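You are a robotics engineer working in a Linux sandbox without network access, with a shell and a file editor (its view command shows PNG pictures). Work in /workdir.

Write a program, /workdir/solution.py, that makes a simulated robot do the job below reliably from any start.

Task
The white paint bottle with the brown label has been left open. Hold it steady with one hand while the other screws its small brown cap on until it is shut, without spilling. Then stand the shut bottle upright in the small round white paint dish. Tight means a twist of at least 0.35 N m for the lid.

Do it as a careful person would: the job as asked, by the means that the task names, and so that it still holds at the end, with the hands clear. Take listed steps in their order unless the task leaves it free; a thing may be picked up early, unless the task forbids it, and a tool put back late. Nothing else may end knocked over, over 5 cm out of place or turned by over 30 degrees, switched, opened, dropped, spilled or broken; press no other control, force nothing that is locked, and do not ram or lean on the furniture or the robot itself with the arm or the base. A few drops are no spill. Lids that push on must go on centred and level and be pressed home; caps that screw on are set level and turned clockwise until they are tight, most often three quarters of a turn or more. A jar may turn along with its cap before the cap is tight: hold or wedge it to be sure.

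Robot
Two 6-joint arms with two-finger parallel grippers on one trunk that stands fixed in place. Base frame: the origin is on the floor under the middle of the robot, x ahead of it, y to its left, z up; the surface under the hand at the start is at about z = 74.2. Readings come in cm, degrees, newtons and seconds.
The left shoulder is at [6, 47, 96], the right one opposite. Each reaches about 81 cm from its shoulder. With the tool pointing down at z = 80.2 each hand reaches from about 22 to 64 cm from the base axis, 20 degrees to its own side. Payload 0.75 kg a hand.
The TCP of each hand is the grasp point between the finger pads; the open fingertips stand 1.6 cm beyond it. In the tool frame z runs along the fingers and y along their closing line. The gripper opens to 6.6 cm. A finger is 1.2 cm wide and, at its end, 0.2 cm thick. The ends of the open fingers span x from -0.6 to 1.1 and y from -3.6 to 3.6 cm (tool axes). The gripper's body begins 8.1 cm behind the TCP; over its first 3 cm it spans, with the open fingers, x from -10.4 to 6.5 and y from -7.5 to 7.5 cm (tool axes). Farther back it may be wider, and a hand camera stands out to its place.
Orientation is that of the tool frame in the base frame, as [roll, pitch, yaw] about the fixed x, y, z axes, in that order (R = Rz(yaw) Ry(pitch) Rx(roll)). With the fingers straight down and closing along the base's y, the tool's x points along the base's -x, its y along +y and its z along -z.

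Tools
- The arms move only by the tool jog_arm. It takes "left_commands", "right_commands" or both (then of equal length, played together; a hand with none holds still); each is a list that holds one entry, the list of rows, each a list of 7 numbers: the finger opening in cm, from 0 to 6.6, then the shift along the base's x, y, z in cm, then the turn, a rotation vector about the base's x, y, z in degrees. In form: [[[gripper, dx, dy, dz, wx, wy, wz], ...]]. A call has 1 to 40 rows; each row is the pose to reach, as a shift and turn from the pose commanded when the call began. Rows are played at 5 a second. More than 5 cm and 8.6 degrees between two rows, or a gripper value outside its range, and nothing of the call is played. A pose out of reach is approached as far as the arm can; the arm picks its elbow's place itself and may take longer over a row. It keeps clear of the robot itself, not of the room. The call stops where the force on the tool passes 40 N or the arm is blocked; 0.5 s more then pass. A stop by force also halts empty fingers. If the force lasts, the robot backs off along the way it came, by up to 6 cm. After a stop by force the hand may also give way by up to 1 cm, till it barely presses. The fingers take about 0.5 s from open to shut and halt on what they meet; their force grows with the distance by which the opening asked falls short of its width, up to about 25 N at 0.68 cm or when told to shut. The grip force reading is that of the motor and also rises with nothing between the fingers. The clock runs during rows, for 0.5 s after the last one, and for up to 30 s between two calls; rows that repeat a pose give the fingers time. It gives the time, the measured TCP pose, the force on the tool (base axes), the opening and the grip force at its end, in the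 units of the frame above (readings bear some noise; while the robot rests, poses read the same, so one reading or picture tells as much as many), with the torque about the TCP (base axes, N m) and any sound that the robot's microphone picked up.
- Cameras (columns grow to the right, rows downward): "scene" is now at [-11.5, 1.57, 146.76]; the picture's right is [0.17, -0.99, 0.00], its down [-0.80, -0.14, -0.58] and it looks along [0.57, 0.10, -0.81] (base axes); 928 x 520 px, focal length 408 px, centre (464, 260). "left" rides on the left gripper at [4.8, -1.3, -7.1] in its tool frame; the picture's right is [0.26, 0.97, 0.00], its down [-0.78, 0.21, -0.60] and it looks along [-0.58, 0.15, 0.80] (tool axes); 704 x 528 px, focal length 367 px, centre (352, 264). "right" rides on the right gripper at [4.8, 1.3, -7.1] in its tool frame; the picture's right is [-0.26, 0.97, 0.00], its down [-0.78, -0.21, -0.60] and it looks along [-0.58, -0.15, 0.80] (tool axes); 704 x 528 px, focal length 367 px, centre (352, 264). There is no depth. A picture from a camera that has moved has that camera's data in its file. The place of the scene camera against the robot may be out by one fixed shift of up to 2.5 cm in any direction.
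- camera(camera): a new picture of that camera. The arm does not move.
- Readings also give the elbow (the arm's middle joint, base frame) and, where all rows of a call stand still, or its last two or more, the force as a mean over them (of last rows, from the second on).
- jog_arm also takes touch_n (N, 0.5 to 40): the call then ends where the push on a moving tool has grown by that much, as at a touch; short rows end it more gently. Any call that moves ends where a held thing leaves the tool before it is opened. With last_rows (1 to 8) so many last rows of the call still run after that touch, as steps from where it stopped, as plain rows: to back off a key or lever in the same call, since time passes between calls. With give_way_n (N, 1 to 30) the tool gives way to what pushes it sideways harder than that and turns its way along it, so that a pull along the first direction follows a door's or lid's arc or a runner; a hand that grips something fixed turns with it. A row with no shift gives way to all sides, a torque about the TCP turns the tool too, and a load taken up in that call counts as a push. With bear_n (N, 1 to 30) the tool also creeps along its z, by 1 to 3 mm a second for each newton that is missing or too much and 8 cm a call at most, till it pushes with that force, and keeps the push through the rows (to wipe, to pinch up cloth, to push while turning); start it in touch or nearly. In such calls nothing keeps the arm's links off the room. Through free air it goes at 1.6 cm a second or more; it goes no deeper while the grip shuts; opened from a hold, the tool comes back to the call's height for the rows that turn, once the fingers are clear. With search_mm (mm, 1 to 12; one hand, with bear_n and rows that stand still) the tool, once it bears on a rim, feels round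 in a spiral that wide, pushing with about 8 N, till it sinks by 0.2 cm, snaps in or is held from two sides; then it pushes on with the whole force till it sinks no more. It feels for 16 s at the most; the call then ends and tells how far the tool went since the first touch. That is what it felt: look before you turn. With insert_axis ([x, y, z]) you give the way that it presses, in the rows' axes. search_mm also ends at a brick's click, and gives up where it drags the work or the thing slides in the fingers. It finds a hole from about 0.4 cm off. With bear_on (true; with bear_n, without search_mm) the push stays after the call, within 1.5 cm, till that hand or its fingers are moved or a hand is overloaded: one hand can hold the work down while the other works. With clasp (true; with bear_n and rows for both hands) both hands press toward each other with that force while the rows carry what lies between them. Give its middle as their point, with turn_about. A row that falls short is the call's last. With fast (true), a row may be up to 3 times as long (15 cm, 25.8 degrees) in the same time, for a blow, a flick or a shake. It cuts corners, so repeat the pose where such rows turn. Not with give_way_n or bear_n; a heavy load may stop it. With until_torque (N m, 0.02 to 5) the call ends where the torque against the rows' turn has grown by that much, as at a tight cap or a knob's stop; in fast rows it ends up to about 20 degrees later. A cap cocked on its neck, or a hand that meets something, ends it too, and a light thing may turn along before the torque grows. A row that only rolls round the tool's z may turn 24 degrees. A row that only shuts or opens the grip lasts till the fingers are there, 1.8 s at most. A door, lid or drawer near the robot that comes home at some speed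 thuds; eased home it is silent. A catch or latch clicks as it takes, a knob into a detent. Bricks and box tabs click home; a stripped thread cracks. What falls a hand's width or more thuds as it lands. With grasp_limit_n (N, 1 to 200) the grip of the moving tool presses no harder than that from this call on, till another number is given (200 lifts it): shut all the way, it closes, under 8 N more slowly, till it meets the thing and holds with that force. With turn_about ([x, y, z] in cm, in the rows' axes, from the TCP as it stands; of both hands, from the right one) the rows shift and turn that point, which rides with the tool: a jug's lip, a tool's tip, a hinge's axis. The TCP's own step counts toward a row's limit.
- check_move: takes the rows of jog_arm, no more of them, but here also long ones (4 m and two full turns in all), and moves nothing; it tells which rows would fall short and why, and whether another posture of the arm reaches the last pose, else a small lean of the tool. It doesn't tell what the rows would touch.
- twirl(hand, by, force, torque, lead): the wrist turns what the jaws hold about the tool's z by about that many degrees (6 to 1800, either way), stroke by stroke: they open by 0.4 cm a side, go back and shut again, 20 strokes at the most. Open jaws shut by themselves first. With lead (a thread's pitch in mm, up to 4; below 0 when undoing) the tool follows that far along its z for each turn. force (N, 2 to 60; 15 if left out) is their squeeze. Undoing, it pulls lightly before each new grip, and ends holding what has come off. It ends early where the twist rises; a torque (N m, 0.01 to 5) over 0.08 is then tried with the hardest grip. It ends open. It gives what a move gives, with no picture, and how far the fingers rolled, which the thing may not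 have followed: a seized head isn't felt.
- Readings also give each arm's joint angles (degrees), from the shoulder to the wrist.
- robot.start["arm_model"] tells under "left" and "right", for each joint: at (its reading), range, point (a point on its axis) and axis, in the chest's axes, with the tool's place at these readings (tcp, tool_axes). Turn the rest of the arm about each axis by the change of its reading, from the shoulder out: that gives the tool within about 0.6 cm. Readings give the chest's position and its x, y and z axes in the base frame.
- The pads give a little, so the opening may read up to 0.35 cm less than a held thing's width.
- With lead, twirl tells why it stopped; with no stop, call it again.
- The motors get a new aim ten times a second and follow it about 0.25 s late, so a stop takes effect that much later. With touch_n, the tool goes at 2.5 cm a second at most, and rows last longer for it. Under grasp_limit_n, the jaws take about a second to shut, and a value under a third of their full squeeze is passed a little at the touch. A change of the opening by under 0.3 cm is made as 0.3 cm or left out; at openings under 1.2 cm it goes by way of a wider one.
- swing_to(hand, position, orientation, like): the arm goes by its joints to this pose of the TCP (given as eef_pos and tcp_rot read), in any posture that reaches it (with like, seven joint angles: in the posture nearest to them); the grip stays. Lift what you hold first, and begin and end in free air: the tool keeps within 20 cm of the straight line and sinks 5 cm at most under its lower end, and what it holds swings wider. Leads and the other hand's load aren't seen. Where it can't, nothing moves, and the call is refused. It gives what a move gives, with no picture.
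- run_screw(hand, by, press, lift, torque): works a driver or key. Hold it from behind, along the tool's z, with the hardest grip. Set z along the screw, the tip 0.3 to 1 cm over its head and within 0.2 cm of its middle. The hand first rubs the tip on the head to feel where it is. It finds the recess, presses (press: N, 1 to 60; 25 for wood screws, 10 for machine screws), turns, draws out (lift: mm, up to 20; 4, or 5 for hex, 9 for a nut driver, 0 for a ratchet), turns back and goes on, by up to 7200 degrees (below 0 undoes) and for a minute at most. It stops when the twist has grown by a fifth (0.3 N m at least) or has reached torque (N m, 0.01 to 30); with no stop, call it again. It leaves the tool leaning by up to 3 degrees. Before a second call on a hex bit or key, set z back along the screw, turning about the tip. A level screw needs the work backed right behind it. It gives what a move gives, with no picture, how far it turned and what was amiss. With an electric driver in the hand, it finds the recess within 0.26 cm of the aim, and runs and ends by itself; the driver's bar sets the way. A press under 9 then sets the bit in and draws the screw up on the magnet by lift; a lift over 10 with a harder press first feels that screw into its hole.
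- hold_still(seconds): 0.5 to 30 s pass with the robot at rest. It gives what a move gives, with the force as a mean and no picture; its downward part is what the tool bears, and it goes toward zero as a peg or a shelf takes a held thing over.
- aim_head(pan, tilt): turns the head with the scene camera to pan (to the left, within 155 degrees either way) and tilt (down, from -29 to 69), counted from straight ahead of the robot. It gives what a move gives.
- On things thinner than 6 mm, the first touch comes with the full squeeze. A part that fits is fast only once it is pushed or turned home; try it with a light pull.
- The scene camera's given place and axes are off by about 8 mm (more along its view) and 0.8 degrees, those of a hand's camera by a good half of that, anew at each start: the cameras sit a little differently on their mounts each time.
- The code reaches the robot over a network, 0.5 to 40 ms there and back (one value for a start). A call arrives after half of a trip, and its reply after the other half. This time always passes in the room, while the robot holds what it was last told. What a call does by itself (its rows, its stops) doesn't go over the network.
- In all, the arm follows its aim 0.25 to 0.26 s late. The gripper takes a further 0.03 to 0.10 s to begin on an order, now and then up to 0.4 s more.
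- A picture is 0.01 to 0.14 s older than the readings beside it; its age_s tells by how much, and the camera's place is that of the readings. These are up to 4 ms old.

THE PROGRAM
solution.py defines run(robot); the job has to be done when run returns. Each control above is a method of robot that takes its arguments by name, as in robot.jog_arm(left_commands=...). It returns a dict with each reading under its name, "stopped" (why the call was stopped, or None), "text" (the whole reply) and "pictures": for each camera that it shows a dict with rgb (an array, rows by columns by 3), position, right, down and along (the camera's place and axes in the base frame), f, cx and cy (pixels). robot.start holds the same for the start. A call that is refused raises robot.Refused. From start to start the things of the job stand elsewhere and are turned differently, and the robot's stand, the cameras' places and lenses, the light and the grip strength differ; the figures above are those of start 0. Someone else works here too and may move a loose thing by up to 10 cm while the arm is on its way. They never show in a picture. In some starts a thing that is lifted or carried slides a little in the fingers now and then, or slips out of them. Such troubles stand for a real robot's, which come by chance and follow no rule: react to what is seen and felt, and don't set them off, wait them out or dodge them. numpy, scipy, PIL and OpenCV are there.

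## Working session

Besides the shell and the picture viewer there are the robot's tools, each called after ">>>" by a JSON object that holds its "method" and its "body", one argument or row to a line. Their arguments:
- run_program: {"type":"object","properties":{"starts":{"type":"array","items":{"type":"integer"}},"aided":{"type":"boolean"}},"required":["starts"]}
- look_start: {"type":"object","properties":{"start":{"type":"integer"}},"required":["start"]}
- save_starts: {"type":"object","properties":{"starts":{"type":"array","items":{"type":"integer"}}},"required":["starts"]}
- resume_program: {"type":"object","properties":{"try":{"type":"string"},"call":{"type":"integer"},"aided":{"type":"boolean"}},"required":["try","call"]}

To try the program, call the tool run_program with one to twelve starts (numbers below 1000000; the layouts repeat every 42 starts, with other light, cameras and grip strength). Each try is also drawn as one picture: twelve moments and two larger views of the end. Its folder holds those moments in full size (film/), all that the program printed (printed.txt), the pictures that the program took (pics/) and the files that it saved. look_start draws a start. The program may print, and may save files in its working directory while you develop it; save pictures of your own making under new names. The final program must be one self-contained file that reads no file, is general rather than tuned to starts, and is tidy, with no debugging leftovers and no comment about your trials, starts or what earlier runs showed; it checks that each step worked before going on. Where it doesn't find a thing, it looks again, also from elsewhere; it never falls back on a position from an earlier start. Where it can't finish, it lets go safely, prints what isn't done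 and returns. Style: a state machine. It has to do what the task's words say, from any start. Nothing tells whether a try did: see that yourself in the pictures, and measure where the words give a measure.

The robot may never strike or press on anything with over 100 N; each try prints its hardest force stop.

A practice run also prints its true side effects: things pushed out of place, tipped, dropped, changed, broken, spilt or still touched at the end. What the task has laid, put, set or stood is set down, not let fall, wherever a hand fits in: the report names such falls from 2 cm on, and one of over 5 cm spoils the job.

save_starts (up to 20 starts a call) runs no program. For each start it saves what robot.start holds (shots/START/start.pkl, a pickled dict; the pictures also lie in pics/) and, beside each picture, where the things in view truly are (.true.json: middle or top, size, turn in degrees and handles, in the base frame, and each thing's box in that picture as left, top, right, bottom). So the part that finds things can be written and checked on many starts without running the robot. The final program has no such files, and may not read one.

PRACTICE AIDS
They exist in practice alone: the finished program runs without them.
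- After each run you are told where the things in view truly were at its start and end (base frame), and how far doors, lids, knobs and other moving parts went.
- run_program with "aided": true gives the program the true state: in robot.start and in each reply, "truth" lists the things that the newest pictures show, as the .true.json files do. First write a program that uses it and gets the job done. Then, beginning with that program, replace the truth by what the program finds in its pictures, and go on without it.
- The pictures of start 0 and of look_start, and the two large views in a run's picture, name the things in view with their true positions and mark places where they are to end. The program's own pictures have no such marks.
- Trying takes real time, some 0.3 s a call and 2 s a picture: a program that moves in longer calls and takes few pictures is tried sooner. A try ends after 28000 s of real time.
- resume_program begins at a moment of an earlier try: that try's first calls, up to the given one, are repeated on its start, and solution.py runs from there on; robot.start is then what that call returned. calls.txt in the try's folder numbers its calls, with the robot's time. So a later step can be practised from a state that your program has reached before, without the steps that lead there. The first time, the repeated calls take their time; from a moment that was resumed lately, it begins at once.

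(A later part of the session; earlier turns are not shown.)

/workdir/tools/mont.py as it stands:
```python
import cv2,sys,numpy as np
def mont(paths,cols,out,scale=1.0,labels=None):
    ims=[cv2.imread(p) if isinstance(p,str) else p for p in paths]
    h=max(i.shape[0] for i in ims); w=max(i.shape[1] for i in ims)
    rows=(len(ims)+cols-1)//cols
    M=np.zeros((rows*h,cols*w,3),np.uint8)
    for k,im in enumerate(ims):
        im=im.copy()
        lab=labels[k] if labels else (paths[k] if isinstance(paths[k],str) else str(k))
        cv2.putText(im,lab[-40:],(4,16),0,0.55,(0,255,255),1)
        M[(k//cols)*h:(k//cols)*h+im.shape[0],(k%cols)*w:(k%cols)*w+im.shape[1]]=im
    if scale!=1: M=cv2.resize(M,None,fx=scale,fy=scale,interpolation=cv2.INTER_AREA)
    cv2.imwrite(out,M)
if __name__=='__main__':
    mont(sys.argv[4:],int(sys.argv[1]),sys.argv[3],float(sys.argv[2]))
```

```bash
cd /workdir && cat src/b_vision.py
```

```text
# ---------------------------------------------------------------- pictures

class View:
    """A picture together with the place and axes of its camera."""

    def __init__(self, picture, origin, axes):
        self.origin, self.axes = origin, axes
        self.focal, self.centre = picture['f'], np.array([picture['cx'], picture['cy']]) - .5
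        self.gray = cv2.cvtColor(np.ascontiguousarray(picture['rgb']), cv2.COLOR_RGB2GRAY)
        colour = cv2.GaussianBlur(picture['rgb'].astype(np.float32), (0, 0), .8)
        self.tones = np.sqrt(colour)
        self.light = self.tones.mean(axis=2)
        self.redness = np.log((colour[..., 0] + 6) / (colour[..., 1] + 6))
        self.redness -= np.median(self.redness)
        self.brown = np.clip((self.redness - .06) / .18, 0, 1)
        self.teal = np.clip((-self.redness - .2) / .2, 0, 1)
        self.clear = np.ones(self.gray.shape, np.float32)

    def project(self, points):
        local = (points - self.origin) @ self.axes
        return self.centre + self.focal * local[..., :2] / np.maximum(local[..., 2:], .05)

    def slide_to(self, place, z, mark):
        """Slide a place to height z along the line of sight to a mark that lies this far above it."""
        sight = place + mark * UP - self.origin
        return place + sight * (z - place[2]) / sight[2]

    def blank_out(self, corners):
        """Leave out of account what lies behind the hull of these points."""
        hull = cv2.convexHull(np.clip(self.project(corners), -3000, 3000).astype(np.int32))
        cv2.fillConvexPoly(self.clear, hull, 0)


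def sample(image, pixels):
    return map_coordinates(image, [pixels[..., 1], pixels[..., 0]], order=1)


class Outline:
    """Points on the edges of a model: place, direction along and across the edge, and what lies inside."""

    def __init__(self):
        self.points, self.along, self.outward = np.zeros((3, 0, 3))
        self.kinds = np.zeros(0, str)

    def add(self, points, along, outward, kind):
        self.points = np.vstack([self.points, points])
        self.along = np.vstack([self.along, np.broadcast_to(along, points.shape)])
        self.outward = np.vstack([self.outward, np.broadcast_to(outward, points.shape)])
        self.kinds = np.r_[self.kinds, [kind] * len(points)]

    def arc(self, eye, radius, z, first, last, kind, outward=None, count=16):
        """Part of a circle round the model's axis, in degrees from the side that faces the eye."""
        radial = round_axis(eye, np.linspace(first, last, count))
        self.add(radius * radial + z * UP, np.cross(UP, radial), radial if outward is None else outward, kind)

    def flanks(self, eye, lower, upper, kind, count=6):
        """The two silhouette lines of the cone between two (radius, z) pairs."""
        angle = grazing_angle(eye, lower, upper)
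        if angle < 150:
            for radial in round_axis(eye, np.array([-angle, angle])):
                start, end = lower[0] * radial + lower[1] * UP, upper[0] * radial + upper[1] * UP
                self.add(np.linspace(start, end, count), unit(end - start), radial, kind)


def round_axis(eye, angles):
    angles = np.radians(angles) + np.arctan2(eye[1], eye[0])
    return np.column_stack([np.cos(angles), np.sin(angles), np.zeros(len(angles))])


def grazing_angle(eye, lower, upper):
    slope = (upper[0] - lower[0]) / (upper[1] - lower[1])
    return np.degrees(np.arccos(np.clip((lower[0] + slope * (eye[2] - lower[1])) / np.hypot(eye[0], eye[1]), -1, 1)))


def project_outline(view, outline, origin, axes):
    """The outline's pixels and its outward normals in the picture."""
    pixels, ahead, aside = (view.project(origin + (outline.points + .01 * step) @ axes.T)
                            for step in (0, outline.along, outline.outward))
    normals = unit(ahead - pixels)[:, ::-1] * [1, -1]
    return pixels, normals * np.sign(((aside - pixels) * normals).sum(axis=1, keepdims=True))


def find_edges(view, pixels, normals, kinds, span):
    """For each outline point the nearest fitting edge along its normal, and whether there is one."""
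    offsets = np.arange(-span - 2.5, span + 2.6, .5)
    line = pixels[:, None] + offsets[:, None] * normals[:, None]
    tones = np.stack([sample(view.tones[..., k], line) for k in range(3)], axis=-1)
    strength = np.linalg.norm(tones[:, 6:-2] - tones[:, 2:-6], axis=-1)
    brown, light = sample(view.brown, line), tones.mean(axis=-1)
    browner, lighter = brown[:, :-8] - brown[:, 8:], light[:, :-8] - light[:, 8:]
    kinds = kinds[:, None]
    suits = np.clip(np.select([kinds == 'brown', kinds == 'light'], [3 * browner - .3, lighter], -lighter), 0, 1)
    peak = (strength[:, 1:-1] >= strength[:, :-2]) & (strength[:, 1:-1] > strength[:, 2:])
    score = peak * (np.sqrt(strength) * suits)[:, 1:-1] * np.exp(-.5 * (offsets[5:-5] / span) ** 2)
    rows, best = np.arange(len(pixels)), score.argmax(axis=1)
    before, at, after = (strength[rows, best + k] for k in range(3))
    shift = offsets[5:-5][best] + .25 * (after - before) / np.maximum(2 * at - before - after, 1e-6)
    visible = sample(view.clear, line).min(axis=1) > .5
    return pixels + np.clip(shift, -span, span)[:, None] * normals, visible & (score[rows, best] > .3), visible


Fit = namedtuple('Fit', 'place axes share count')


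def fit_outline(view, outline_for, place, axes, place_slack, turn_slack, spans=(10, 6, 3, 2)):
    """Shift and turn a model till its outline lies on the picture's edges.

    The slacks say how far the first guess may be out. The result tells which share of the
    visible outline points, and how many, found their edge."""
    slack = np.r_[np.broadcast_to(place_slack, 3), np.broadcast_to(turn_slack, 3)]
    change = np.zeros(6)

    def placed(change):
        return place + change[:3] * slack[:3], turn(change[3:] * slack[3:]) @ axes

    for span in spans:
        origin, frame = placed(change)
        outline = outline_for((view.origin - origin) @ frame)
        pixels, normals = project_outline(view, outline, origin, frame)
        edges, found, visible = find_edges(view, pixels, normals, outline.kinds, span)

        def misfit(change):
            origin, frame = placed(change)
            gaps = ((view.project(origin + outline.points @ frame.T) - edges) * normals).sum(axis=1)
            return np.r_[gaps[found], change]
        result = least_squares(misfit, change, loss=edge_loss, f_scale=span / 3, max_nfev=20)
        change = result.x
    count = int((np.abs(result.fun[:-6]) < 1).sum())
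    return Fit(*placed(change), count / max(visible.sum(), 1), count)


def edge_loss(squares):
    """Cauchy's loss for edges, and plain squares for the last six terms, which hold on to the first guess."""
    terms = np.array([np.log1p(squares), 1 / (1 + squares), -1 / (1 + squares) ** 2])
    terms[:, -6:] = [squares[-6:], np.ones(6), np.zeros(6)]
    return terms


def edge_planes(view):
    """For each straight edge in the picture, the normal of its plane through the camera, and a weight."""
    segments = cv2.createLineSegmentDetector().detect(view.gray)[0]
    segments = np.zeros((0, 2, 2)) if segments is None else segments.reshape(-1, 2, 2)
    lengths = np.linalg.norm(segments[:, 0] - segments[:, 1], axis=1)
    keep = (lengths > 22) & (sample(view.clear, segments.mean(axis=1)) > .5)
    rays = np.dstack([(segments[keep] - view.centre) / view.focal, np.ones((keep.sum(), 2))])
    return unit(np.cross(rays[:, 0], rays[:, 1])) @ view.axes.T, np.minimum(lengths[keep], 120) / 60


def room_turn(view, room, guesses, slack):
    """The turn of the camera that makes the picture's straight edges run along the room's three directions."""
    planes, weights = edge_planes(view)

    def misfit(correction):
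        turned = planes @ turn(correction).T
        nearest = room.T[np.abs(turned @ room).argmin(axis=1)]
        return np.degrees((turned * nearest).sum(axis=1)), np.cross(turned, nearest)

    def agreement(correction):
        return np.exp(-(misfit(correction)[0] / .7) ** 2) @ weights - .1 * np.sum((correction / slack) ** 2)
    correction, prior = max(guesses, key=agreement), np.eye(3) * (.25 / slack) ** 2
    for width in (.8, .8, .6, .6, .4, .4):
        errors, slopes = misfit(correction)
        pull = slopes.T * weights ** 2 * np.exp(-.5 * (errors / width) ** 2)
        correction = correction - np.linalg.solve(pull @ slopes + prior, pull @ errors + prior @ correction)
    return correction


def grid(*ranges):
    return np.stack(np.meshgrid(*ranges), axis=-1).reshape(-1, len(ranges))


def best_apart(places, scores, count, distance):
    """Up to `count` of the best places that keep this distance from each other."""
    chosen = []
    while len(places) and len(chosen) < count:
        chosen.append(places[scores.argmax()])
        apart = np.linalg.norm(places - chosen[-1], axis=1) > distance
        places, scores = places[apart], scores[apart]
    return chosen


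# ---------------------------------------------------------------- models of the things

BAND = (5.55, 8.06)
RING_RADIUS, RING = 1.68, (15.05, 15.23)
NECK_RADIUS, MOUTH_RADIUS = 1.4, 1.265
SEATED, SHUT = 15.85, 15.6    # height of the cap's lower edge on the neck, loose and screwed down
DISH_RIM = 2.05


def bottle_outline(eye):
    outline = Outline()
    front = max(grazing_angle(eye, (BOTTLE_RADIUS, 0), (BOTTLE_RADIUS, 1)) - 12, 1)
    outline.arc(eye, BOTTLE_RADIUS, BAND[0], -front, front, 'brown', -UP)
    outline.arc(eye, BOTTLE_RADIUS, BAND[1], -front, front, 'brown', UP)
    outline.flanks(eye, (BOTTLE_RADIUS, BAND[0] + .3), (BOTTLE_RADIUS, BAND[1] - .3), 'brown')
    outline.flanks(eye, (BOTTLE_RADIUS, 1), (BOTTLE_RADIUS, 4), 'light', 5)
    outline.flanks(eye, (BOTTLE_RADIUS, 9), (BOTTLE_RADIUS, 11.3), 'light', 5)
    if np.linalg.norm(eye - RING[1] * UP) < 30:
        if eye[2] > RING[1]:
            outline.arc(eye, RING_RADIUS, RING[0], -70, 70, 'brown', -UP)
        else:
            outline.arc(eye, RING_RADIUS, RING[1], -70, 70, 'dark', UP)
    return outline


def shut_bottle_outline(eye):
    outline, top = bottle_outline(eye), SHUT + CAP_HEIGHT
    middle = 0 if eye[2] < top else 180
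    outline.arc(eye, CAP_RADIUS - .05, top, middle - 70, middle + 70, 'brown', UP)
    outline.flanks(eye, (CAP_RADIUS, SHUT + .15), (CAP_RADIUS, top - .2), 'brown', 8)
    return outline


def neck_outline(eye):
    outline = Outline()
    outline.arc(eye, RING_RADIUS, RING[0], -80, 80, 'brown', count=24)
    outline.arc(eye, NECK_RADIUS, RING[1], -70, 70, 'brown', -round_axis(eye, np.linspace(-70, 70, 16)))
    outline.arc(eye, MOUTH_RADIUS, BOTTLE_HEIGHT, -172, 172, 'dark', count=24)
    return outline


def crown_outline(eye):
    """The cap without its lower edge."""
    outline, side = Outline(), grazing_angle(eye, (CAP_RADIUS, 0), (CAP_RADIUS, 1))
    outline.arc(eye, CAP_RADIUS - .05, CAP_HEIGHT, side + 5, 355 - side, 'brown', count=24)
    outline.arc(eye, CAP_RADIUS - .05, CAP_HEIGHT, 15 - side, side - 15, 'brown', UP)
    outline.flanks(eye, (CAP_RADIUS, .15), (CAP_RADIUS, CAP_HEIGHT - .2), 'brown', 8)
    return outline


def cap_outline(eye, foot=0.):
    outline, side = crown_outline(eye), grazing_angle(eye, (CAP_RADIUS, 0), (CAP_RADIUS, 1))
    outline.arc(eye, CAP_RADIUS, foot, 5 - side, side - 5, 'brown', count=24)
    return outline


def mounted_cap_outline(eye):
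    """From above, the brown of a cap on the bottle runs on into the brown ring under it."""
    return cap_outline(eye, -.4)


def dish_outline(eye):
    outline = Outline()
    outline.arc(eye, DISH_RADIUS, DISH_RIM, -178, 178, 'light', count=90)
    return outline


def finger_lines(gap, side):
    """The tip's far corner and near corner, and the edges that run back from them, in the tool frame."""
    return (np.array([0., side * gap / 2, 1.15]), np.array([-.359, side * .098, -1]),
            np.array([.96, side * (gap / 2 + .22), 1.15]), np.array([.203, side * .425, -1]))


def finger_outline(gap):
    outline, back = Outline(), np.linspace(.25, 3.2, 16)[:, None]
    for side in (-1, 1):
        far, far_edge, near, near_edge = finger_lines(gap, side)
        outline.add(far + back * far_edge, far_edge, [-1, 0, 0], 'dark')
        outline.add(near + .8 * back * near_edge, near_edge, [1, 0, 0], 'dark')
        outline.add(far + np.linspace(.2, .8, 5)[:, None] * [1, 0, 0], [1, 0, 0], [0, -side, 0], 'dark')
    return outline


def finger_hull(gap, side):
    far, far_edge, near, near_edge = finger_lines(gap, side)
    inward = np.array([0, -.05 * side, .05])
    return np.array([far + inward, near + inward + [.1, -.2 * side, 0], far + 6 * far_edge + inward,
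                     near + 5 * near_edge + [.15, 0, 0], [2.8, side * gap / 2, -4.5],
                     [2.8, side * (gap / 2 + 2.5), -4.5]])


def ring_of(radius, heights, first, last, count=7):
    """Points round a model's axis, whose x points to the eye."""
    flat = radius * round_axis([1, 0], np.linspace(first, last, count))
    return np.vstack([flat + z * UP for z in heights])


Model = namedtuple('Model', 'name radius height mark outline pattern')    # mark: the height of its plainest feature

NECK = Model('neck', BOTTLE_RADIUS, BOTTLE_HEIGHT, RING[1], neck_outline, [
    ('brown', 1, ring_of(1.56, (15.15,), -80, 80, 13)),
    ('brown', -.5, ring_of(1.38, (15.8,), -60, 60)), ('brown', -.5, ring_of(2.1, (14.3,), -70, 70))])
BOTTLE = Model('bottle', BOTTLE_RADIUS, BOTTLE_HEIGHT, np.mean(BAND), bottle_outline, [
    ('brown', 1, ring_of(3.15, (6.1, 6.8, 7.5), -66, 66)), ('brown', -1, ring_of(3.15, (4.7, 8.9), -66, 66)),
    ('brown', -.5, ring_of(3.9, (6.5, 7.5), -90, 90, 2)), ('brown', .3, ring_of(1.6, (15.1,), -75, 75, 11)),
    ('light', .1, ring_of(2.4, (3, 10.5, 12), -90, 90, 3)), ('light', -.1, ring_of(4, (3, 10.5, 12), -90, 90, 2))])
SHUT_BOTTLE = BOTTLE._replace(outline=shut_bottle_outline, pattern=BOTTLE.pattern + [
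    ('brown', .5, ring_of(1.55, (SHUT + .4, SHUT + 1.2), -70, 70))])
CAP = Model('cap', CAP_RADIUS, CAP_HEIGHT, CAP_HEIGHT / 2, cap_outline, [
    ('brown', .6, ring_of(1.55, (.45, .8, 1.15), -70, 70)), ('brown', .4, ring_of(1.15, (1.5,), 0, 324, 10)),
    ('brown', -.6, ring_of(2.3, (-.1,), -90, 90, 9)), ('brown', -.6, ring_of(2.3, (1.7,), 90, 270, 9))])
MOUNTED_CAP = CAP._replace(outline=mounted_cap_outline)
DISH = Model('dish', DISH_RADIUS, DISH_HEIGHT, DISH_RIM, dish_outline, [
    ('teal', .5, ring_of(1, (.6,), 0, 300, 6)),
    ('light', .15, ring_of(4.55, (DISH_RIM,), 0, 345, 24)), ('light', -.15, ring_of(5.5, (DISH_RIM,), 0, 345, 24))])


def hull_of(model, place, margin=0.):
    return place + ring_of(model.radius + margin, (0, model.height + margin), 0, 330, 12)


def likely_places(view, model, near, spread, rise, axis):
    """The places round `near` where the picture's colours suit the model best."""
    step = np.clip(spread / 30, .15, .5)
    flat, heights = np.arange(-spread, spread + .01, step), np.arange(-rise, rise + .01, .4)
    places = near + grid(flat, flat, heights)
    sideways = unit(np.cross(axis, view.origin - places))
    frames = np.stack([np.cross(sideways, axis), sideways, np.broadcast_to(axis, sideways.shape)], axis=1)
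    score, where_hidden = np.zeros(len(places)), {'brown': 0, 'teal': .3, 'light': np.median(view.light)}
    for colour, weight, points in model.pattern:
        pixels = view.project(places[:, None] + points @ frames)
        seen = sample(view.clear, pixels)
        values = seen * sample(getattr(view, colour), pixels) + (1 - seen) * where_hidden[colour]
        score += weight * values.mean(axis=1)
    return best_apart(places[score > .2], score[score > .2], 3, 1.2)


def locate(view, model, near, spread, rise=.8, tilt=.01, axes=np.eye(3)):
    """Fit the model to the picture within `spread` of a place and `rise` of its height; None if it is not there."""
    axis = axes[:, 2]
    guesses = [(place, .6) for place in likely_places(view, model, near, spread, rise, axis)]
    least_share, fits = .6 if model is DISH else .4, []
    for place, doubt in guesses + [(near, .6), (near, .25)]:
        distance = np.linalg.norm(place + model.height / 2 * axis - view.origin)
        spans = np.maximum(doubt * np.array([1, .5, 0, 0]) * view.focal / distance, (3, 3, 3, 2))
        turn_slack = np.maximum(tilt * (1 - axis ** 2), .01)
        fit = fit_outline(view, model.outline, place, axes, max(1, distance / 25), turn_slack, spans)
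        if fit.share > least_share and fit.count >= 20:
            fits.append(fit)
    return max(fits, key=lambda fit: fit.count, default=None)


def locate_lying(view, near, spread):
    """Fit the shut bottle lying on its side, with its middle within `spread` of a place; None if it is not there."""
    fits = []
    for bearing in range(0, 360, 15):
        axes = axes_of([0, 90, bearing])
        foot = at_height(near, TABLE + BOTTLE_RADIUS) - BOTTLE_HEIGHT / 2 * axes[:, 2]
        fits.append(locate(view, SHUT_BOTTLE, foot, spread, 0, 8, axes))
    return max((fit for fit in fits if fit and fit.count >= 45), key=lambda fit: fit.count, default=None)
```

```bash
cd /workdir && for f in dev/log.py dev/slack.py dev/resume.py dev/hack.py tools/x3.py tools/x5.py; do echo "=== $f"; cat $f; done; ls runs | tail -30
```

```text
=== dev/log.py


# ---- development wrapper
import pickle, warnings
warnings.filterwarnings('ignore')
np.set_printoptions(precision=2, suppress=True, linewidth=200)
class Logged:
    def __init__(s, robot):
        s.r = robot; s.start = robot.start; s.Refused = robot.Refused; s.log = []; s.truth = {}; s.notes = []
        s.note('start', {}, robot.start)
    def note(s, name, kw, rep):
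        for t in rep.get('truth', []) or []:
            if isinstance(t, dict): s.truth[t['name']] = t
        e = {k: v for k, v in rep.items() if k != 'pictures'}
        e['pictures'] = {c: dict(p) for c, p in (rep.get('pictures') or {}).items()}
        s.log.append((name, kw, e))
    def __getattr__(s, name):
        def f(**kw):
            rep = getattr(s.r, name)(**kw); s.note(name, kw, rep); return rep
        return f
    def save(s):
        for _, _, e in s.log:
            for p in e['pictures'].values():
                if not isinstance(p['rgb'], bytes): p['rgb'] = cv2.imencode('.jpg', p['rgb'][..., ::-1], [cv2.IMWRITE_JPEG_QUALITY, 98, cv2.IMWRITE_JPEG_SAMPLING_FACTOR, cv2.IMWRITE_JPEG_SAMPLING_FACTOR_444])[1].tobytes()
        pickle.dump(s.log, open('log.pkl', 'wb')); pickle.dump(s.notes, open('notes.pkl', 'wb'))
LOG = None
def NOTE(*a): LOG.notes.append(('note', len(LOG.log) - 1, a))
_follow = Arm.follow
def _logged_follow(self, path, learn=True):
    q0 = self.joints(); lo, hi = self.rising.copy(), self.falling.copy()
    _follow(self, path, learn)
    LOG.notes.append(('follow', len(LOG.log) - 1, self.side, q0, np.array(path), self.joints(), lo, hi, learn, self.forward(self.joints())[0] - self.forward(path[-1])[0]))
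Arm.follow = _logged_follow
_locate = locate
def _T():
    return {k: np.array(LOG.truth[n]['centre']) - [0, 0, h] for k, n, h in (('bottle', 'sepia wash bottle', 8.4), ('neck', 'sepia wash bottle', 8.4), ('cap', 'lid', .8), ('dish', 'paint dish', 1.15)) if n in LOG.truth}
_vinit = View.__init__
def _view_init(self, picture, origin, axes):
    _vinit(self, picture, origin, axes); self.index = len(LOG.log) - 1
View.__init__ = _view_init
def locate(view, model, near, spread, *a, **k):
    fit = _locate(view, model, near, spread, *a, **k)
    LOG.notes.append(('locate', view.index, model.name, view.origin.copy(), view.axes.copy(), np.array(near), spread, a, k, None if fit is None else tuple(fit), _T().get(model.name), np.packbits(view.clear > .5)))
    return fit
_look = HandCamera.look
def _logged_look(self, level=False):
    v = _look(self, level)
    LOG.notes.append(('look', v.index, self.arm.side, level, np.r_[self.arm.joint_errors, turn_of(self.arm.skew)], self.offset - self.given[0], turn_of(self.axes @ self.given[1].T), self.arm.joints(), self.arm.pose(), self.merit))
    return v
HandCamera.look = _logged_look

def _wrap(name):
    f = getattr(Job, name)
    def g(self, *a, **k):
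        LOG.notes.append(('state', len(LOG.log) - 1, name, self.rig.readings['clock']))
        r = f(self, *a, **k)
        if name == 'work_spot': LOG.notes.append(('spot', len(LOG.log) - 1, r, self.bottle, self.lift_for(self.bottle, r)))
        return r
    g.__name__ = name; setattr(Job, name, g)
for _n in ('survey', 'bring_bottle', 'fetch_cap', 'set_cap', 'hold_bottle', 'screw_cap', 'stand_in_dish', 'finish', 'let_go', 'work_spot'): _wrap(_n)
def _after(cls, name, note):
    f = getattr(cls, name)
    def g(self, *a, **k):
        r = f(self, *a, **k); note(self, r, *a); return r
    g.__name__ = name; setattr(cls, name, g)
_after(Job, 'cap_against_neck', lambda j, r: NOTE('offset', r + BOTTLE_HEIGHT * UP, r + BOTTLE_HEIGHT * UP, 'tilt', turn_of(j.left.pose()[1] @ j.held.axes)[:2], j.held.count, 0))
_after(Job, 'bottle_against_dish', lambda j, r, near: NOTE('dish solved', r))
_after(Job, 'cap_height', lambda j, r, v: NOTE('cap height', r, None))
_after(Job, 'hover', lambda j, r, *a: NOTE('slide', j.mark, j.slide))
_after(Arm, 'roll_by', lambda a, r, angle: angle in (6, 20) and NOTE('twist', round(a.joints()[5] * a.roll_axis[2]), abs(a.read('torque')[2]), a.rig.left.read('torque')))
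_run = run
def run(robot):
    global LOG
    LOG = Logged(robot)
    try:
        _run(LOG)
    finally:
        LOG.save()
=== dev/slack.py

# ---- practice only: imitate a slip over the rim
SLACK = {'armed': False, 'left': 5}
_carry = Job.carry
def _armed_carry(self, arm, way, lift):
    SLACK['armed'] = self.cap_is_tight and lift > 3
    try: return _carry(self, arm, way, lift)
    finally:
        if SLACK['armed']:
            b, d = LOG.truth['sepia wash bottle'], LOG.truth['paint dish']
            print('  after crossing: bottle', b['centre'], b['tilt'], 'dish', d['centre'], 'gap', self.right.gap(), 'slide', round(self.slide, 2))
        SLACK['armed'] = False
Job.carry = _armed_carry
_up = Job.stand_up
def stand_up(self):
    b = LOG.truth['sepia wash bottle']; print('  stand_up at call', len(LOG.log), 'from', b['centre'], b['tilt'], 'lid', LOG.truth['lid']['centre'])
    try: return _up(self)
    finally:
        b = LOG.truth['sepia wash bottle']; print('  stand_up ends', b['centre'], b['tilt'])
Job.stand_up = stand_up
def _jog(s, **kw):
    at = SLACK_AT[int(abs(LOG.start['left_force'][0] * 10 + LOG.start['right_force'][1] * 10 + LOG.start['left_eef_pos'][0] * 100)) % len(SLACK_AT)]
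    if SLACK['armed'] and SLACK['left'] and 'right_commands' in kw:
        b, d = (np.array(s.truth[n]['centre'][:2]) for n in ('sepia wash bottle', 'paint dish'))
        rows = kw['right_commands'][0]
        for k, row in enumerate(rows):
            if SLACK['left'] and (SLACK['left'] < 5 or np.linalg.norm(b + row[1:3] - d) < at):
                if SLACK['left'] == 5: print('  slack at', at, 'call', len(s.log), 'row', k, 'of', len(rows), 'bottle', s.truth['sepia wash bottle']['centre'])
                row[0] = 6.35; SLACK['left'] -= 1
        if SLACK['left'] < 5:
            rows += [[0] + rows[-1][1:]] * 2; SLACK['left'] = 0
    rep = s.r.jog_arm(**kw); s.note('jog_arm', kw, rep); return rep
Logged.jog_arm = _jog
SLACK_AT = [8.8, 7.6, 6.5, 5.3, 4.1, 2.9]
=== dev/resume.py


# ---- practice only: go on from a moment of an earlier try
ARM_MODEL = {'left': {'at': [50.67, 10.23, 0.0, 77.59, 0.0, 93.03, 50.57], 'range': [[-175.0, 175.0], [-104.0, 70.0], [0.0, 0.0], [2.0, 178.0], [-175.0, 175.0], [-105.0, 126.0], [-175.0, 175.0]], 'point': [[6.0, 47.0, -4.8], [6.0, 47.0, 0.0], [6.0, 47.0, 0.0], [13.09, 38.35, 28.47], [25.76, 22.89, 29.23], [32.09, 15.16, 29.61], [31.99, 15.28, 19.14]], 'axis': [[0.0, 0.0, -1.0], [0.7735, 0.6338, 0.0], [0.0, 0.0, 0.0], [0.7735, 0.6338, 0.0], [-0.6333, 0.773, -0.0382], [0.7735, 0.6338, 0.0], [0.0093, -0.0113, 0.9999]], 'slides': [False, False, False, False, False, False, False], 'tcp': [31.91, 15.38, 9.64], 'tool_axes': [[-1.0, 0.0009, 0.0085], [0.001, 0.9999, 0.0113], [-0.0085, 0.0113, -0.9999]]}, 'right': {'at': [51.33, 13.75, 0.0, 80.33, -0.01, 86.54, 51.24], 'range': [[-175.0, 175.0], [-104.0, 70.0], [0.0, 0.0], [2.0, 178.0], [-175.0, 175.0], [-105.0, 126.0], [-175.0, 175.0]], 'point': [[6.0, -47.0, -4.81], [6.0, -47.0, 0.0], [6.0,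 -47.0, 0.0], [14.07, -36.92, 27.72], [26.53, -21.34, 26.3], [32.76, -13.55, 25.59], [32.7, -13.64, 15.12]], 'axis': [[0.0, 0.0, 1.0], [-0.7808, 0.6248, 0.0], [0.0, 0.0, 0.0], [-0.7808, 0.6248, 0.0], [0.6232, 0.7788, -0.0711], [-0.7808, 0.6248, -0.0002], [-0.0065, -0.0085, -0.9999]], 'slides': [False, False, False, False, False, False, False], 'tcp': [32.64, -13.72, 5.62], 'tool_axes': [[-1.0, -0.0008, 0.0057], [-0.0009, 1.0, -0.0085], [-0.0057, -0.0085, -0.9999]]}}
class Resumed:
    def __init__(s, robot):
        s.r, s.Refused = robot, robot.Refused
        robot.jog_arm(right_commands=[[[6.6, 0, 0, 0, 0, 0, 0]] * 4])
        start = dict(robot.jog_arm(right_commands=[[[6.6, 0, 0, z, 0, 0, 0] for z in (2, 4, 6, 8, 10, 12, 12)]]))
        start['pictures'] = {c: robot.camera(camera=c)['pictures'][c] for c in ('left', 'right', 'scene')}
        start['arm_model'] = ARM_MODEL
        s.start = start
    def __getattr__(s, name): return getattr(s.r, name)
=== dev/hack.py

def run(robot):
    global LOG
    LOG = Logged(Resumed(robot)); SLACK['left'] = 0
    try:
        job = Job(LOG); job.cap_is_tight = job.cap_is_on = True
        job.dish = at_height(LOG.truth['paint dish']['centre'], TABLE); job.bottle = job.dish + [8, 7, 0]
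        job.run()
    finally:
        LOG.save()
=== tools/x3.py
import pickle, sys, numpy as np
np.set_printoptions(precision=1, suppress=True, linewidth=220)
for d in sys.argv[1:]:
    log=pickle.load(open(f'runs/{d}/log.pkl','rb'))
    i0=next((i for i,(n,kw,e) in enumerate(log) if n=='jog_arm' and 'right_commands' in kw and sum(r[0]==6.35 for r in kw['right_commands'][0])>=2),None)
    print('==',d)
    for i in range(i0-2,min(i0+16,len(log))):
        n,kw,e=log[i]
        if n!='jog_arm' or 'right_commands' not in kw: continue
        rows=np.array(kw['right_commands'][0]); t={t['name']:t for t in e.get('truth') or []}
        b,dd=t.get('sepia wash bottle'),t.get('paint dish')
        print(i,len(rows),rows[-1],'tcp',np.array(e['right_eef_pos']),'rot',np.array(e['right_tcp_rot']),'gap',e['right_finger_gap'],'B',b and (b['centre'],b['tilt']),'D',dd and dd['centre'][:2],(e['stopped'] or '')[:50])
=== tools/x5.py
import pickle, sys, numpy as np, cv2
sys.path.insert(0,'tools')
from mont import mont
np.set_printoptions(precision=1, suppress=True, linewidth=220)
d,a,b_=sys.argv[1],int(sys.argv[2]),int(sys.argv[3])
log=pickle.load(open(f'runs/{d}/log.pkl','rb')); notes=pickle.load(open(f'runs/{d}/notes.pkl','rb'))
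ims=[];labs=[]
for i in range(a,min(b_,len(log))):
    n,kw,e=log[i]; t={t['name']:t for t in e.get('truth') or []}; b,l=t.get('sepia wash bottle'),t.get('lid')
    if n=='jog_arm':
        side='left' if 'left_commands' in kw else 'right'; rows=np.array(kw[side+'_commands'][0])
        print(i,side[0],len(rows),rows[-1],'tcp',np.array(e[side+'_eef_pos']),'rot',np.array(e[side+'_tcp_rot']),'gap',e[side+'_finger_gap'],e[side+'_grip_force'],'B',b and (b['centre'],b['tilt']),'L',l and l['centre'],(e['stopped'] or '')[:60])
    elif n=='camera':
        c,p=next(iter(e['pictures'].items())); ims.append(cv2.resize(cv2.imdecode(np.frombuffer(p['rgb'],np.uint8),1),(560,420))); labs.append(f'{i} {c}')
        fits=[x for x in notes if x[0]=='locate' and x[1]==i and x[9]]
        best=max(fits,key=lambda x:x[9][3],default=None)
        print(i,'camera',c,best and (best[2],best[9][0],best[9][1][:,2].round(2).tolist(),round(best[9][2],2),best[9][3]))
mont(ims[:6],3,'/tmp/m.png',1,labs)
045_start313
045_start314
045_start315
045_start316
045_start317
045_start318
045_start319
045_start320
045_start321
045_start322
045_start323
046_start316
047_start316
048_start316
049_start232
050_start232
051_start210
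051_start214
051_start217
051_start223
051_start229
051_start230
051_start232
051_start233
051_start235
051_start242
051_start249
051_start274
053_start316
054_start316
```

```bash
cd /workdir && python3 tools/x5.py 054_start316 0 60; cat runs/054_start316/printed.txt; echo; python3 tools/x5.py 053_start316 0 40
```

```text
4 camera scene ('bottle', array([33.4, -8.7, 79.8]), [0.76, 0.65, -0.03], np.float64(0.89), 85)
5 r 12 [  6.6  -0.2  11.9  -4.9  11.8 -12.   15.5] tcp [ 27.7 -18.8 100.4] rot [ 179.8   30.2 -127.5] gap 6.57 0.0 B ([40.1, -3.1, 77.3], 90) L [46.0, 2.2, 77.3] 
6 r 6 [ 6.6  0.1  0.1 -2.7 -0.1  0.1 -0. ] tcp [ 27.8 -18.8  97.5] rot [ 180.    30.1 -127.3] gap 6.57 0.1 B ([40.1, -3.1, 77.3], 90) L [46.0, 2.2, 77.3] 
7 camera right ('bottle', array([33.6, -8.2, 77.7]), [0.75, 0.67, -0.01], np.float64(0.7), 67)
8 r 24 [  6.6  15.5  17.9  -4.1  -3.4  10.3 -12. ] tcp [43.1 -1.  92.7] rot [ 175.    20.1 -142. ] gap 6.57 0.1 B ([40.1, -3.1, 77.3], 90) L [46.0, 2.2, 77.3] 
9 r 19 [ 6.6  2.3  2.8 -9.2  0.1 -0.1 -0.1] tcp [45.4  1.8 83.6] rot [ 175.    20.3 -141.9] gap 6.57 0.1 B ([40.1, -3.1, 77.3], 90) L [46.0, 2.2, 77.3] 
10 camera right ('cap', array([44.5,  1.9, 77.5]), [0.75, 0.67, -0.01], np.float64(0.46), 37)
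11 r 15 [ 6.6  0.4  1.  -4.8 -0.   0.   0.3] tcp [45.6  2.7 78.7] rot [ 175.    20.2 -141.7] gap 6.57 0.1 B ([40.1, -3.1, 77.3], 90) L [46.0, 2.2, 77.3] 
12 r 1 [6.6 0.  0.  0.  0.  0.  0. ] tcp [45.6  2.7 78.7] rot [ 175.    20.2 -141.7] gap 6.57 0.1 B ([40.1, -3.1, 77.3], 90) L [46.0, 2.2, 77.3] 
13 r 14 [0. 0. 0. 0. 0. 0. 0.] tcp [45.6  2.5 78.4] rot [ 175.3   19.9 -141.7] gap 3.28 7.9 B ([40.1, -3.2, 77.3], 90) L [46.0, 2.2, 77.3] 
14 r 27 [ 0.  -0.2 -0.2 10.5  0.1  0.   0.2] tcp [45.5  2.4 88. ] rot [ 175.2   19.  -141.3] gap 3.24 8.4 B ([41.1, -1.9, 81.7], 49) L [45.8, 1.9, 86.9] 
15 r 19 [ 0.  -4.6 -4.   2.9  0.4 -0.3  0.9] tcp [41.  -1.5 91.3] rot [ 175.    19.8 -140.8] gap 3.24 8.7 B ([39.0, -3.6, 82.9], 20) L [41.3, -2.1, 90.3] 
16 r 16 [ 0.  -4.4 -3.9 -0.1  0.1 -0.2  1.2] tcp [36.8 -5.3 91.7] rot [ 175.    20.6 -139.4] gap 3.24 8.7 B ([35.9, -6.4, 82.8], 9) L [37.0, -5.9, 90.7] 
17 r 11 [6.6 0.  0.  0.  0.  0.  0. ] tcp [36.8 -5.4 91.7] rot [ 175.2   20.8 -139.3] gap 6.6 0.1 B ([34.5, -7.1, 82.6], 0) L [34.5, -7.1, 90.6] 
18 r 1 [6.6 0.  0.  0.  0.  0.  0. ] tcp [36.8 -5.4 91.8] rot [ 175.2   20.8 -139.3] gap 6.6 0.1 B ([34.5, -7.1, 82.6], 0) L [34.5, -7.1, 90.6] 
19 r 3 [6.6 0.  0.  0.  0.  0.  0. ] tcp [36.8 -5.4 91.8] rot [ 175.2   20.8 -139.3] gap 6.6 0.0 B ([34.5, -7.1, 82.6], 0) L [34.5, -7.1, 90.6] 
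20 r 24 [ 6.6 -1.  -1.3  5.2  0.1 -0.5  0.5] tcp [35.9 -6.5 97.7] rot [ 174.9   21.5 -139. ] gap 6.6 0.0 B ([34.5, -7.1, 82.6], 0) L [34.5, -7.1, 90.6] 
21 r 3 [6.6 0.  0.  0.  0.  0.  0. ] tcp [35.9 -6.5 97.7] rot [ 174.9   21.5 -139. ] gap 6.6 0.2 B ([34.5, -7.1, 82.6], 0) L [34.5, -7.1, 90.6] 
22 r 6 [ 6.6 -0.1 -0.   3.3  0.4 -0.2 -0. ] tcp [ 36.   -6.5 101. ] rot [ 174.8   22.1 -139. ] gap 6.6 0.0 B ([34.5, -7.1, 82.6], 0) L [34.5, -7.1, 90.6] 
23 r 19 [  6.6  -8.  -24.1   4.8  -5.9   1.5  -8.2] tcp [ 27.9 -30.6 106.8] rot [ 178.6   18.3 -146. ] gap 6.6 0.0 B ([34.5, -7.1, 82.6], 0) L [34.5, -7.1, 90.6] 
24 camera scene ('bottle', array([34.4, -7.3, 76.3]), [-0.0, 0.0, 1.0], np.float64(0.62), 40)
28 camera scene ('bottle', array([34.3, -7.2, 76.4]), [-0.0, 0.0, 1.0], np.float64(0.64), 41)
29 l 14 [  6.6  -2.3 -19.5  -4.8 -12.7 -11.1 -24.3] tcp [ 25.6  11.  100.3] rot [-179.9   30.1  118.6] gap 6.58 0.2 B ([34.5, -7.1, 82.6], 0) L [34.5, -7.1, 90.6] 
30 l 4 [ 6.6  0.   0.  -0.   0.   0.   0. ] tcp [ 25.8  11.2 100.2] rot [179.9  30.  118.9] gap 6.58 0.0 B ([34.5, -7.1, 82.6], 0) L [34.5, -7.1, 90.6] 
31 camera left ('bottle', array([34.2, -7.2, 74.5]), [0.0, 0.0, 1.0], np.float64(0.78), 50)
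32 l 14 [ 6.6  2.1 19.4  5.6  9.  10.8 26.9] tcp [ 27.7  30.6 106.5] rot [-178.    17.2  147. ] gap 6.58 0.0 B ([34.5, -7.1, 82.6], 0) L [34.5, -7.1, 90.6] 
33 camera scene ('dish', array([ 23.9, -15.5,  78.2]), [-0.0, -0.0, 1.0], np.float64(0.93), 84)
34 l 17 [  6.6  -9.2 -23.1  -2.3 -11.7  -9.1 -35.2] tcp [ 18.7   7.3 103.8] rot [-177.8   31.2  111.4] gap 6.58 0.0 B ([34.5, -7.1, 82.6], 0) L [34.5, -7.1, 90.6] 
35 camera left ('dish', array([ 26.3, -15.5,  75. ]), [0.0, 0.0, 1.0], np.float64(0.8), 72)
36 r 16 [ 6.6  5.2 21.7 -4.8 -9.8  9.6 19.5] tcp [ 33.1  -8.9 100.3] rot [ 178.8    1.8 -126.2] gap 6.6 0.1 B ([34.5, -7.1, 82.6], 0) L [34.5, -7.1, 90.6] 
37 camera right ('cap', array([33.9, -6.6, 90. ]), [-0.0, 0.0, 1.0], np.float64(0.8), 64)
38 r 18 [ 6.6  1.   2.4 -6.3 -0.1 -0.5  0.8] tcp [34.  -6.4 93.8] rot [ 179.2    2.  -125.2] gap 6.6 0.1 B ([34.5, -7.1, 82.6], 0) L [34.5, -7.1, 90.6] 
39 camera right ('cap', array([33.9, -6.7, 90. ]), [-0.0, -0.0, 1.0], np.float64(0.75), 60)
40 r 8 [ 6.6 -0.  -0.  -2.1  0.  -0.1  0. ] tcp [34.1 -6.6 91.7] rot [ 179.6    2.  -125.5] gap 6.6 0.0 B ([34.5, -7.1, 82.6], 0) L [34.5, -7.1, 90.6] 
41 r 4 [ 6.6 -0.  -0.   0.1 -0.2 -0.2 -0.1] tcp [33.9 -6.6 91.8] rot [ 179.6    1.7 -125.5] gap 6.6 0.0 B ([34.5, -7.1, 82.6], 0) L [34.5, -7.1, 90.6] 
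42 r 4 [ 6.6  0.   0.   0.   0.1 -0.  -0.1] tcp [34.  -6.5 91.8] rot [ 179.6    1.9 -125.5] gap 6.6 0.0 B ([34.5, -7.1, 82.6], 0) L [34.5, -7.1, 90.6] 
43 camera right ('cap', array([33.9, -6.7, 90. ]), [-0.0, -0.0, 1.0], np.float64(0.76), 61)
44 r 10 [ 6.6  0.3  0.4 -3.   0.3  0.2  0.2] tcp [34.2 -6.1 88.9] rot [ 179.2    2.2 -125.4] gap 6.6 0.1 B ([34.5, -7.1, 82.6], 0) L [34.5, -7.1, 90.6] 
45 r 4 [ 6.6  0.  -0.  -0.  -0.1  0.1 -0.2] tcp [34.2 -6.2 88.8] rot [ 179.4    2.  -125.5] gap 6.6 0.0 B ([34.5, -7.1, 82.6], 0) L [34.5, -7.1, 90.6] 
46 r 16 [ 6.6  0.1  0.1 -4.   0.  -0.1  0.1] tcp [34.3 -6.2 85. ] rot [ 179.3    2.2 -125.4] gap 6.6 0.1 B ([34.5, -7.1, 82.6], 0) L [34.5, -7.1, 90.6] 
47 r 14 [0. 0. 0. 0. 0. 0. 0.] tcp [34.4 -6.2 85. ] rot [ 179.4    2.3 -125.3] gap 5.99 29.4 B ([34.6, -7.1, 82.6], 0) L [34.6, -7.1, 90.6] 
48 camera right None
49 camera left ('dish', array([ 26.3, -15.5,  75. ]), [0.0, 0.0, 1.0], np.float64(0.79), 71)
50 r 13 [ 0.   0.2  0.1  4.5  1.1 -0.7 -0. ] tcp [34.5 -6.  88.1] rot [ 179.5    2.2 -125.4] gap 6.01 31.2 B ([34.6, -7.2, 83.8], 0) L [34.6, -7.1, 91.7] 
51 camera right None
52 r 9 [ 0.   0.2  0.1 -1.6  0.   0.  -0.1] tcp [34.6 -5.9 87.3] rot [ 179.2    3.  -125.5] gap 6.01 31.2 B ([34.6, -6.9, 83.0], 0) L [34.6, -7.0, 90.9] 
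53 r 4 [6.6 0.  0.  0.  0.  0.  0. ] tcp [34.6 -5.9 87.4] rot [ 179.2    3.1 -125.5] gap 6.6 0.1 B ([34.6, -6.9, 82.6], 0) L [34.6, -6.9, 90.6] 
54 r 20 [ 6.6 -3.5 -5.1  2.6 -0.3  0.3 -0.3] tcp [ 31.2 -10.9  90. ] rot [ 179.     2.9 -126. ] gap 6.6 0.1 B ([34.6, -6.9, 82.6], 0) L [34.6, -6.9, 90.6] 
55 r 11 [ 6.6 -0.2 -0.2 10.1  0.1  0.1  0.3] tcp [ 31.1 -11.  100.3] rot [ 179.     2.7 -125.8] gap 6.6 0.1 B ([34.6, -6.9, 82.6], 0) L [34.6, -6.9, 90.6] 
56 r 14 [  6.6  -3.3 -19.6   5.4  10.1 -10.1 -19.4] tcp [ 27.7 -30.7 106.4] rot [ 179.1   17.8 -145.2] gap 6.6 0.1 B ([34.6, -6.9, 82.6], 0) L [34.6, -6.9, 90.6] 
57 l 17 [ 6.6  9.2 23.1  2.1 12.1  9.2 34.9] tcp [ 28.   30.3 106.3] rot [-178.3   16.6  146.1] gap 6.58 0.0 B ([34.6, -6.9, 82.6], 0) L [34.6, -6.9, 90.6] 
  stand_up at call 5 from [40.1, -3.1, 77.3] 90 lid [46.0, 2.2, 77.3]
  stand_up ends [34.5, -7.1, 82.6] 0
  after crossing: bottle [34.6, -7.2, 83.8] 0 dish [26.9, -15.8, 75.4] gap 6.01 slide 2.3
stand_in_dish: the bottle slides in the fingers
  after crossing: bottle [27.3, -16.6, 86.1] 0 dish [26.9, -15.8, 75.4] gap 5.99 slide 0.05

4 camera scene None
5 r 17 [  6.6  10.8  23.8  -4.6  11.6 -12.1  13.9] tcp [ 38.8  -6.8 100.4] rot [ 179.9   30.3 -129.4] gap 6.57 0.0 B ([39.6, -1.9, 77.3], 90) L [45.2, 3.7, 77.3] 
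6 r 5 [ 6.6  0.   0.  -2.2 -0.1  0.   0. ] tcp [38.8 -6.9 98. ] rot [-179.8   29.9 -128.9] gap 6.57 0.1 B ([39.6, -1.9, 77.3], 90) L [45.2, 3.7, 77.3] 
7 camera right None
8 r 16 [  6.6   6.6   7.7 -13.4  -5.    6.4  -2.6] tcp [45.1  0.4 84.4] rot [ 178.3   21.8 -132.6] gap 6.57 0.1 B ([39.6, -1.9, 77.3], 90) L [45.2, 3.7, 77.3] 
9 camera right None
10 r 17 [ 6.6  1.4  1.8 -5.9 -0.1 -0.1  0.2] tcp [46.3  2.3 78.2] rot [ 178.6   21.6 -131.9] gap 6.57 0.1 B ([40.0, -2.2, 77.3], 90) L [46.0, 3.0, 77.3] 
11 r 4 [ 6.6  0.  -0.   0.1 -0.  -0.   0.1] tcp [46.4  2.2 78.3] rot [ 178.6   21.7 -132.1] gap 6.57 0.1 B ([40.0, -2.2, 77.3], 90) L [46.0, 3.0, 77.3] 
12 camera right None
13 r 1 [6.6 0.  0.  0.  0.  0.  0. ] tcp [46.4  2.2 78.3] rot [ 178.7   21.7 -132.1] gap 6.57 0.1 B ([40.0, -2.2, 77.3], 90) L [46.0, 3.0, 77.3] 
14 r 14 [0. 0. 0. 0. 0. 0. 0.] tcp [46.3  2.2 78.2] rot [ 178.5   21.6 -132.3] gap 3.54 8.7 B ([40.3, -2.5, 77.2], 90) L [46.9, 2.0, 77.2] 
15 r 6 [0. 0. 0. 0. 0. 0. 0.] tcp [46.3  2.2 78.2] rot [ 178.5   21.6 -132.3] gap 3.52 8.7 B ([40.3, -2.5, 77.2], 90) L [46.9, 2.0, 77.2] 
16 camera right None
17 camera left None
18 r 14 [ 0.  -0.2 -0.1  4.8  0.2 -0.1 -0. ] tcp [46.2  2.1 82.1] rot [ 178.6   21.2 -132.2] gap 3.48 8.3 B ([40.5, -2.6, 79.1], 76) L [46.7, 1.9, 81.0] 
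19 r 18 [ 0.  -0.1 -0.1  6.2  0.3 -0.2  0.1] tcp [46.2  2.1 88.4] rot [ 178.5   21.6 -132.4] gap 3.42 8.4 B ([42.0, -1.6, 81.9], 47) L [46.7, 1.8, 87.4] 
20 r 11 [ 0.  -2.3 -2.   1.6  0.1 -0.1  0.5] tcp [44.   0.4 90.5] rot [ 178.5   22.1 -131.7] gap 3.39 8.3 B ([41.1, -2.4, 82.6], 32) L [44.5, 0.0, 89.4] 
21 r 11 [ 0.  -2.4 -2.2  0.8 -0.1  0.   0.5] tcp [41.6 -1.9 91.5] rot [ 178.6   21.9 -131. ] gap 3.37 7.8 B ([39.9, -3.7, 82.9], 19) L [42.1, -2.3, 90.4] 
22 r 11 [ 0.  -2.6 -2.3 -0.1 -0.   0.   0.6] tcp [39.  -4.2 91.8] rot [ 178.4   22.3 -130.4] gap 3.34 8.4 B ([38.5, -4.8, 82.8], 7) L [39.4, -4.6, 90.7] 
23 r 10 [ 0.  -2.2 -2.  -0.5 -0.1  0.1  0.5] tcp [36.9 -6.2 91.8] rot [ 178.5   22.9 -130. ] gap 3.31 8.0 B ([37.5, -5.7, 82.8], 6) L [37.3, -6.6, 90.7] 
24 camera right None
25 camera scene None
26 r 11 [6.6 0.  0.  0.  0.  0.  0. ] tcp [36.7 -6.3 91.7] rot [ 178.4   22.5 -130.1] gap 6.6 0.1 B ([37.7, -4.7, 82.6], 0) L [37.7, -4.7, 90.6] 
27 r 1 [6.6 0.  0.  0.  0.  0.  0. ] tcp [36.7 -6.3 91.7] rot [ 178.4   22.5 -130.1] gap 6.6 0.1 B ([37.7, -4.7, 82.6], 0) L [37.7, -4.7, 90.6] 
28 r 3 [6.6 0.  0.  0.  0.  0.  0. ] tcp [36.7 -6.3 91.7] rot [ 178.4   22.5 -130.1] gap 6.6 0.0 B ([37.7, -4.7, 82.6], 0) L [37.7, -4.7, 90.6] 
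29 r 24 [ 6.6 -1.2 -1.4  5.4  0.4 -0.  -0.1] tcp [35.8 -7.5 97.4] rot [ 178.4   23.  -130.3] gap 6.6 0.0 B ([37.7, -4.7, 82.6], 0) L [37.7, -4.7, 90.6] 
30 r 3 [6.6 0.  0.  0.  0.  0.  0. ] tcp [35.8 -7.5 97.4] rot [ 178.5   23.  -130.3] gap 6.6 0.0 B ([37.7, -4.7, 82.6], 0) L [37.7, -4.7, 90.6] 
31 r 6 [ 6.6 -0.  -0.1  3.5  0.1 -0.3  0.4] tcp [ 35.8  -7.6 100.8] rot [ 178.5   23.  -129.8] gap 6.6 0.1 B ([37.7, -4.7, 82.6], 0) L [37.7, -4.7, 90.6] 
32 r 16 [  6.6  -7.9 -23.    4.9  -4.2   4.5 -16. ] tcp [ 27.7 -30.5 106.6] rot [ 178.5   17.9 -145.6] gap 6.6 0.0 B ([37.7, -4.7, 82.6], 0) L [37.7, -4.7, 90.6] 
36 camera scene ('bottle', array([37.4, -4.9, 76.6]), [-0.0, 0.0, 1.0], np.float64(0.67), 43)
37 l 13 [  6.6  -0.1 -17.8  -4.8 -12.3 -11.5 -20.5] tcp [ 27.8  12.7 100.3] rot [179.8  30.  122.8] gap 6.58 0.2 B ([37.7, -4.7, 82.6], 0) L [37.7, -4.7, 90.6] 
38 l 4 [ 6.6  0.   0.1 -0.1  0.   0.  -0. ] tcp [ 27.8  12.7 100.7] rot [-179.9   30.7  122.8] gap 6.58 0.0 B ([37.7, -4.7, 82.6], 0) L [37.7, -4.7, 90.6] 
39 camera left ('bottle', array([37.3, -4.9, 74.4]), [0.0, 0.0, 1.0], np.float64(0.83), 53)
```

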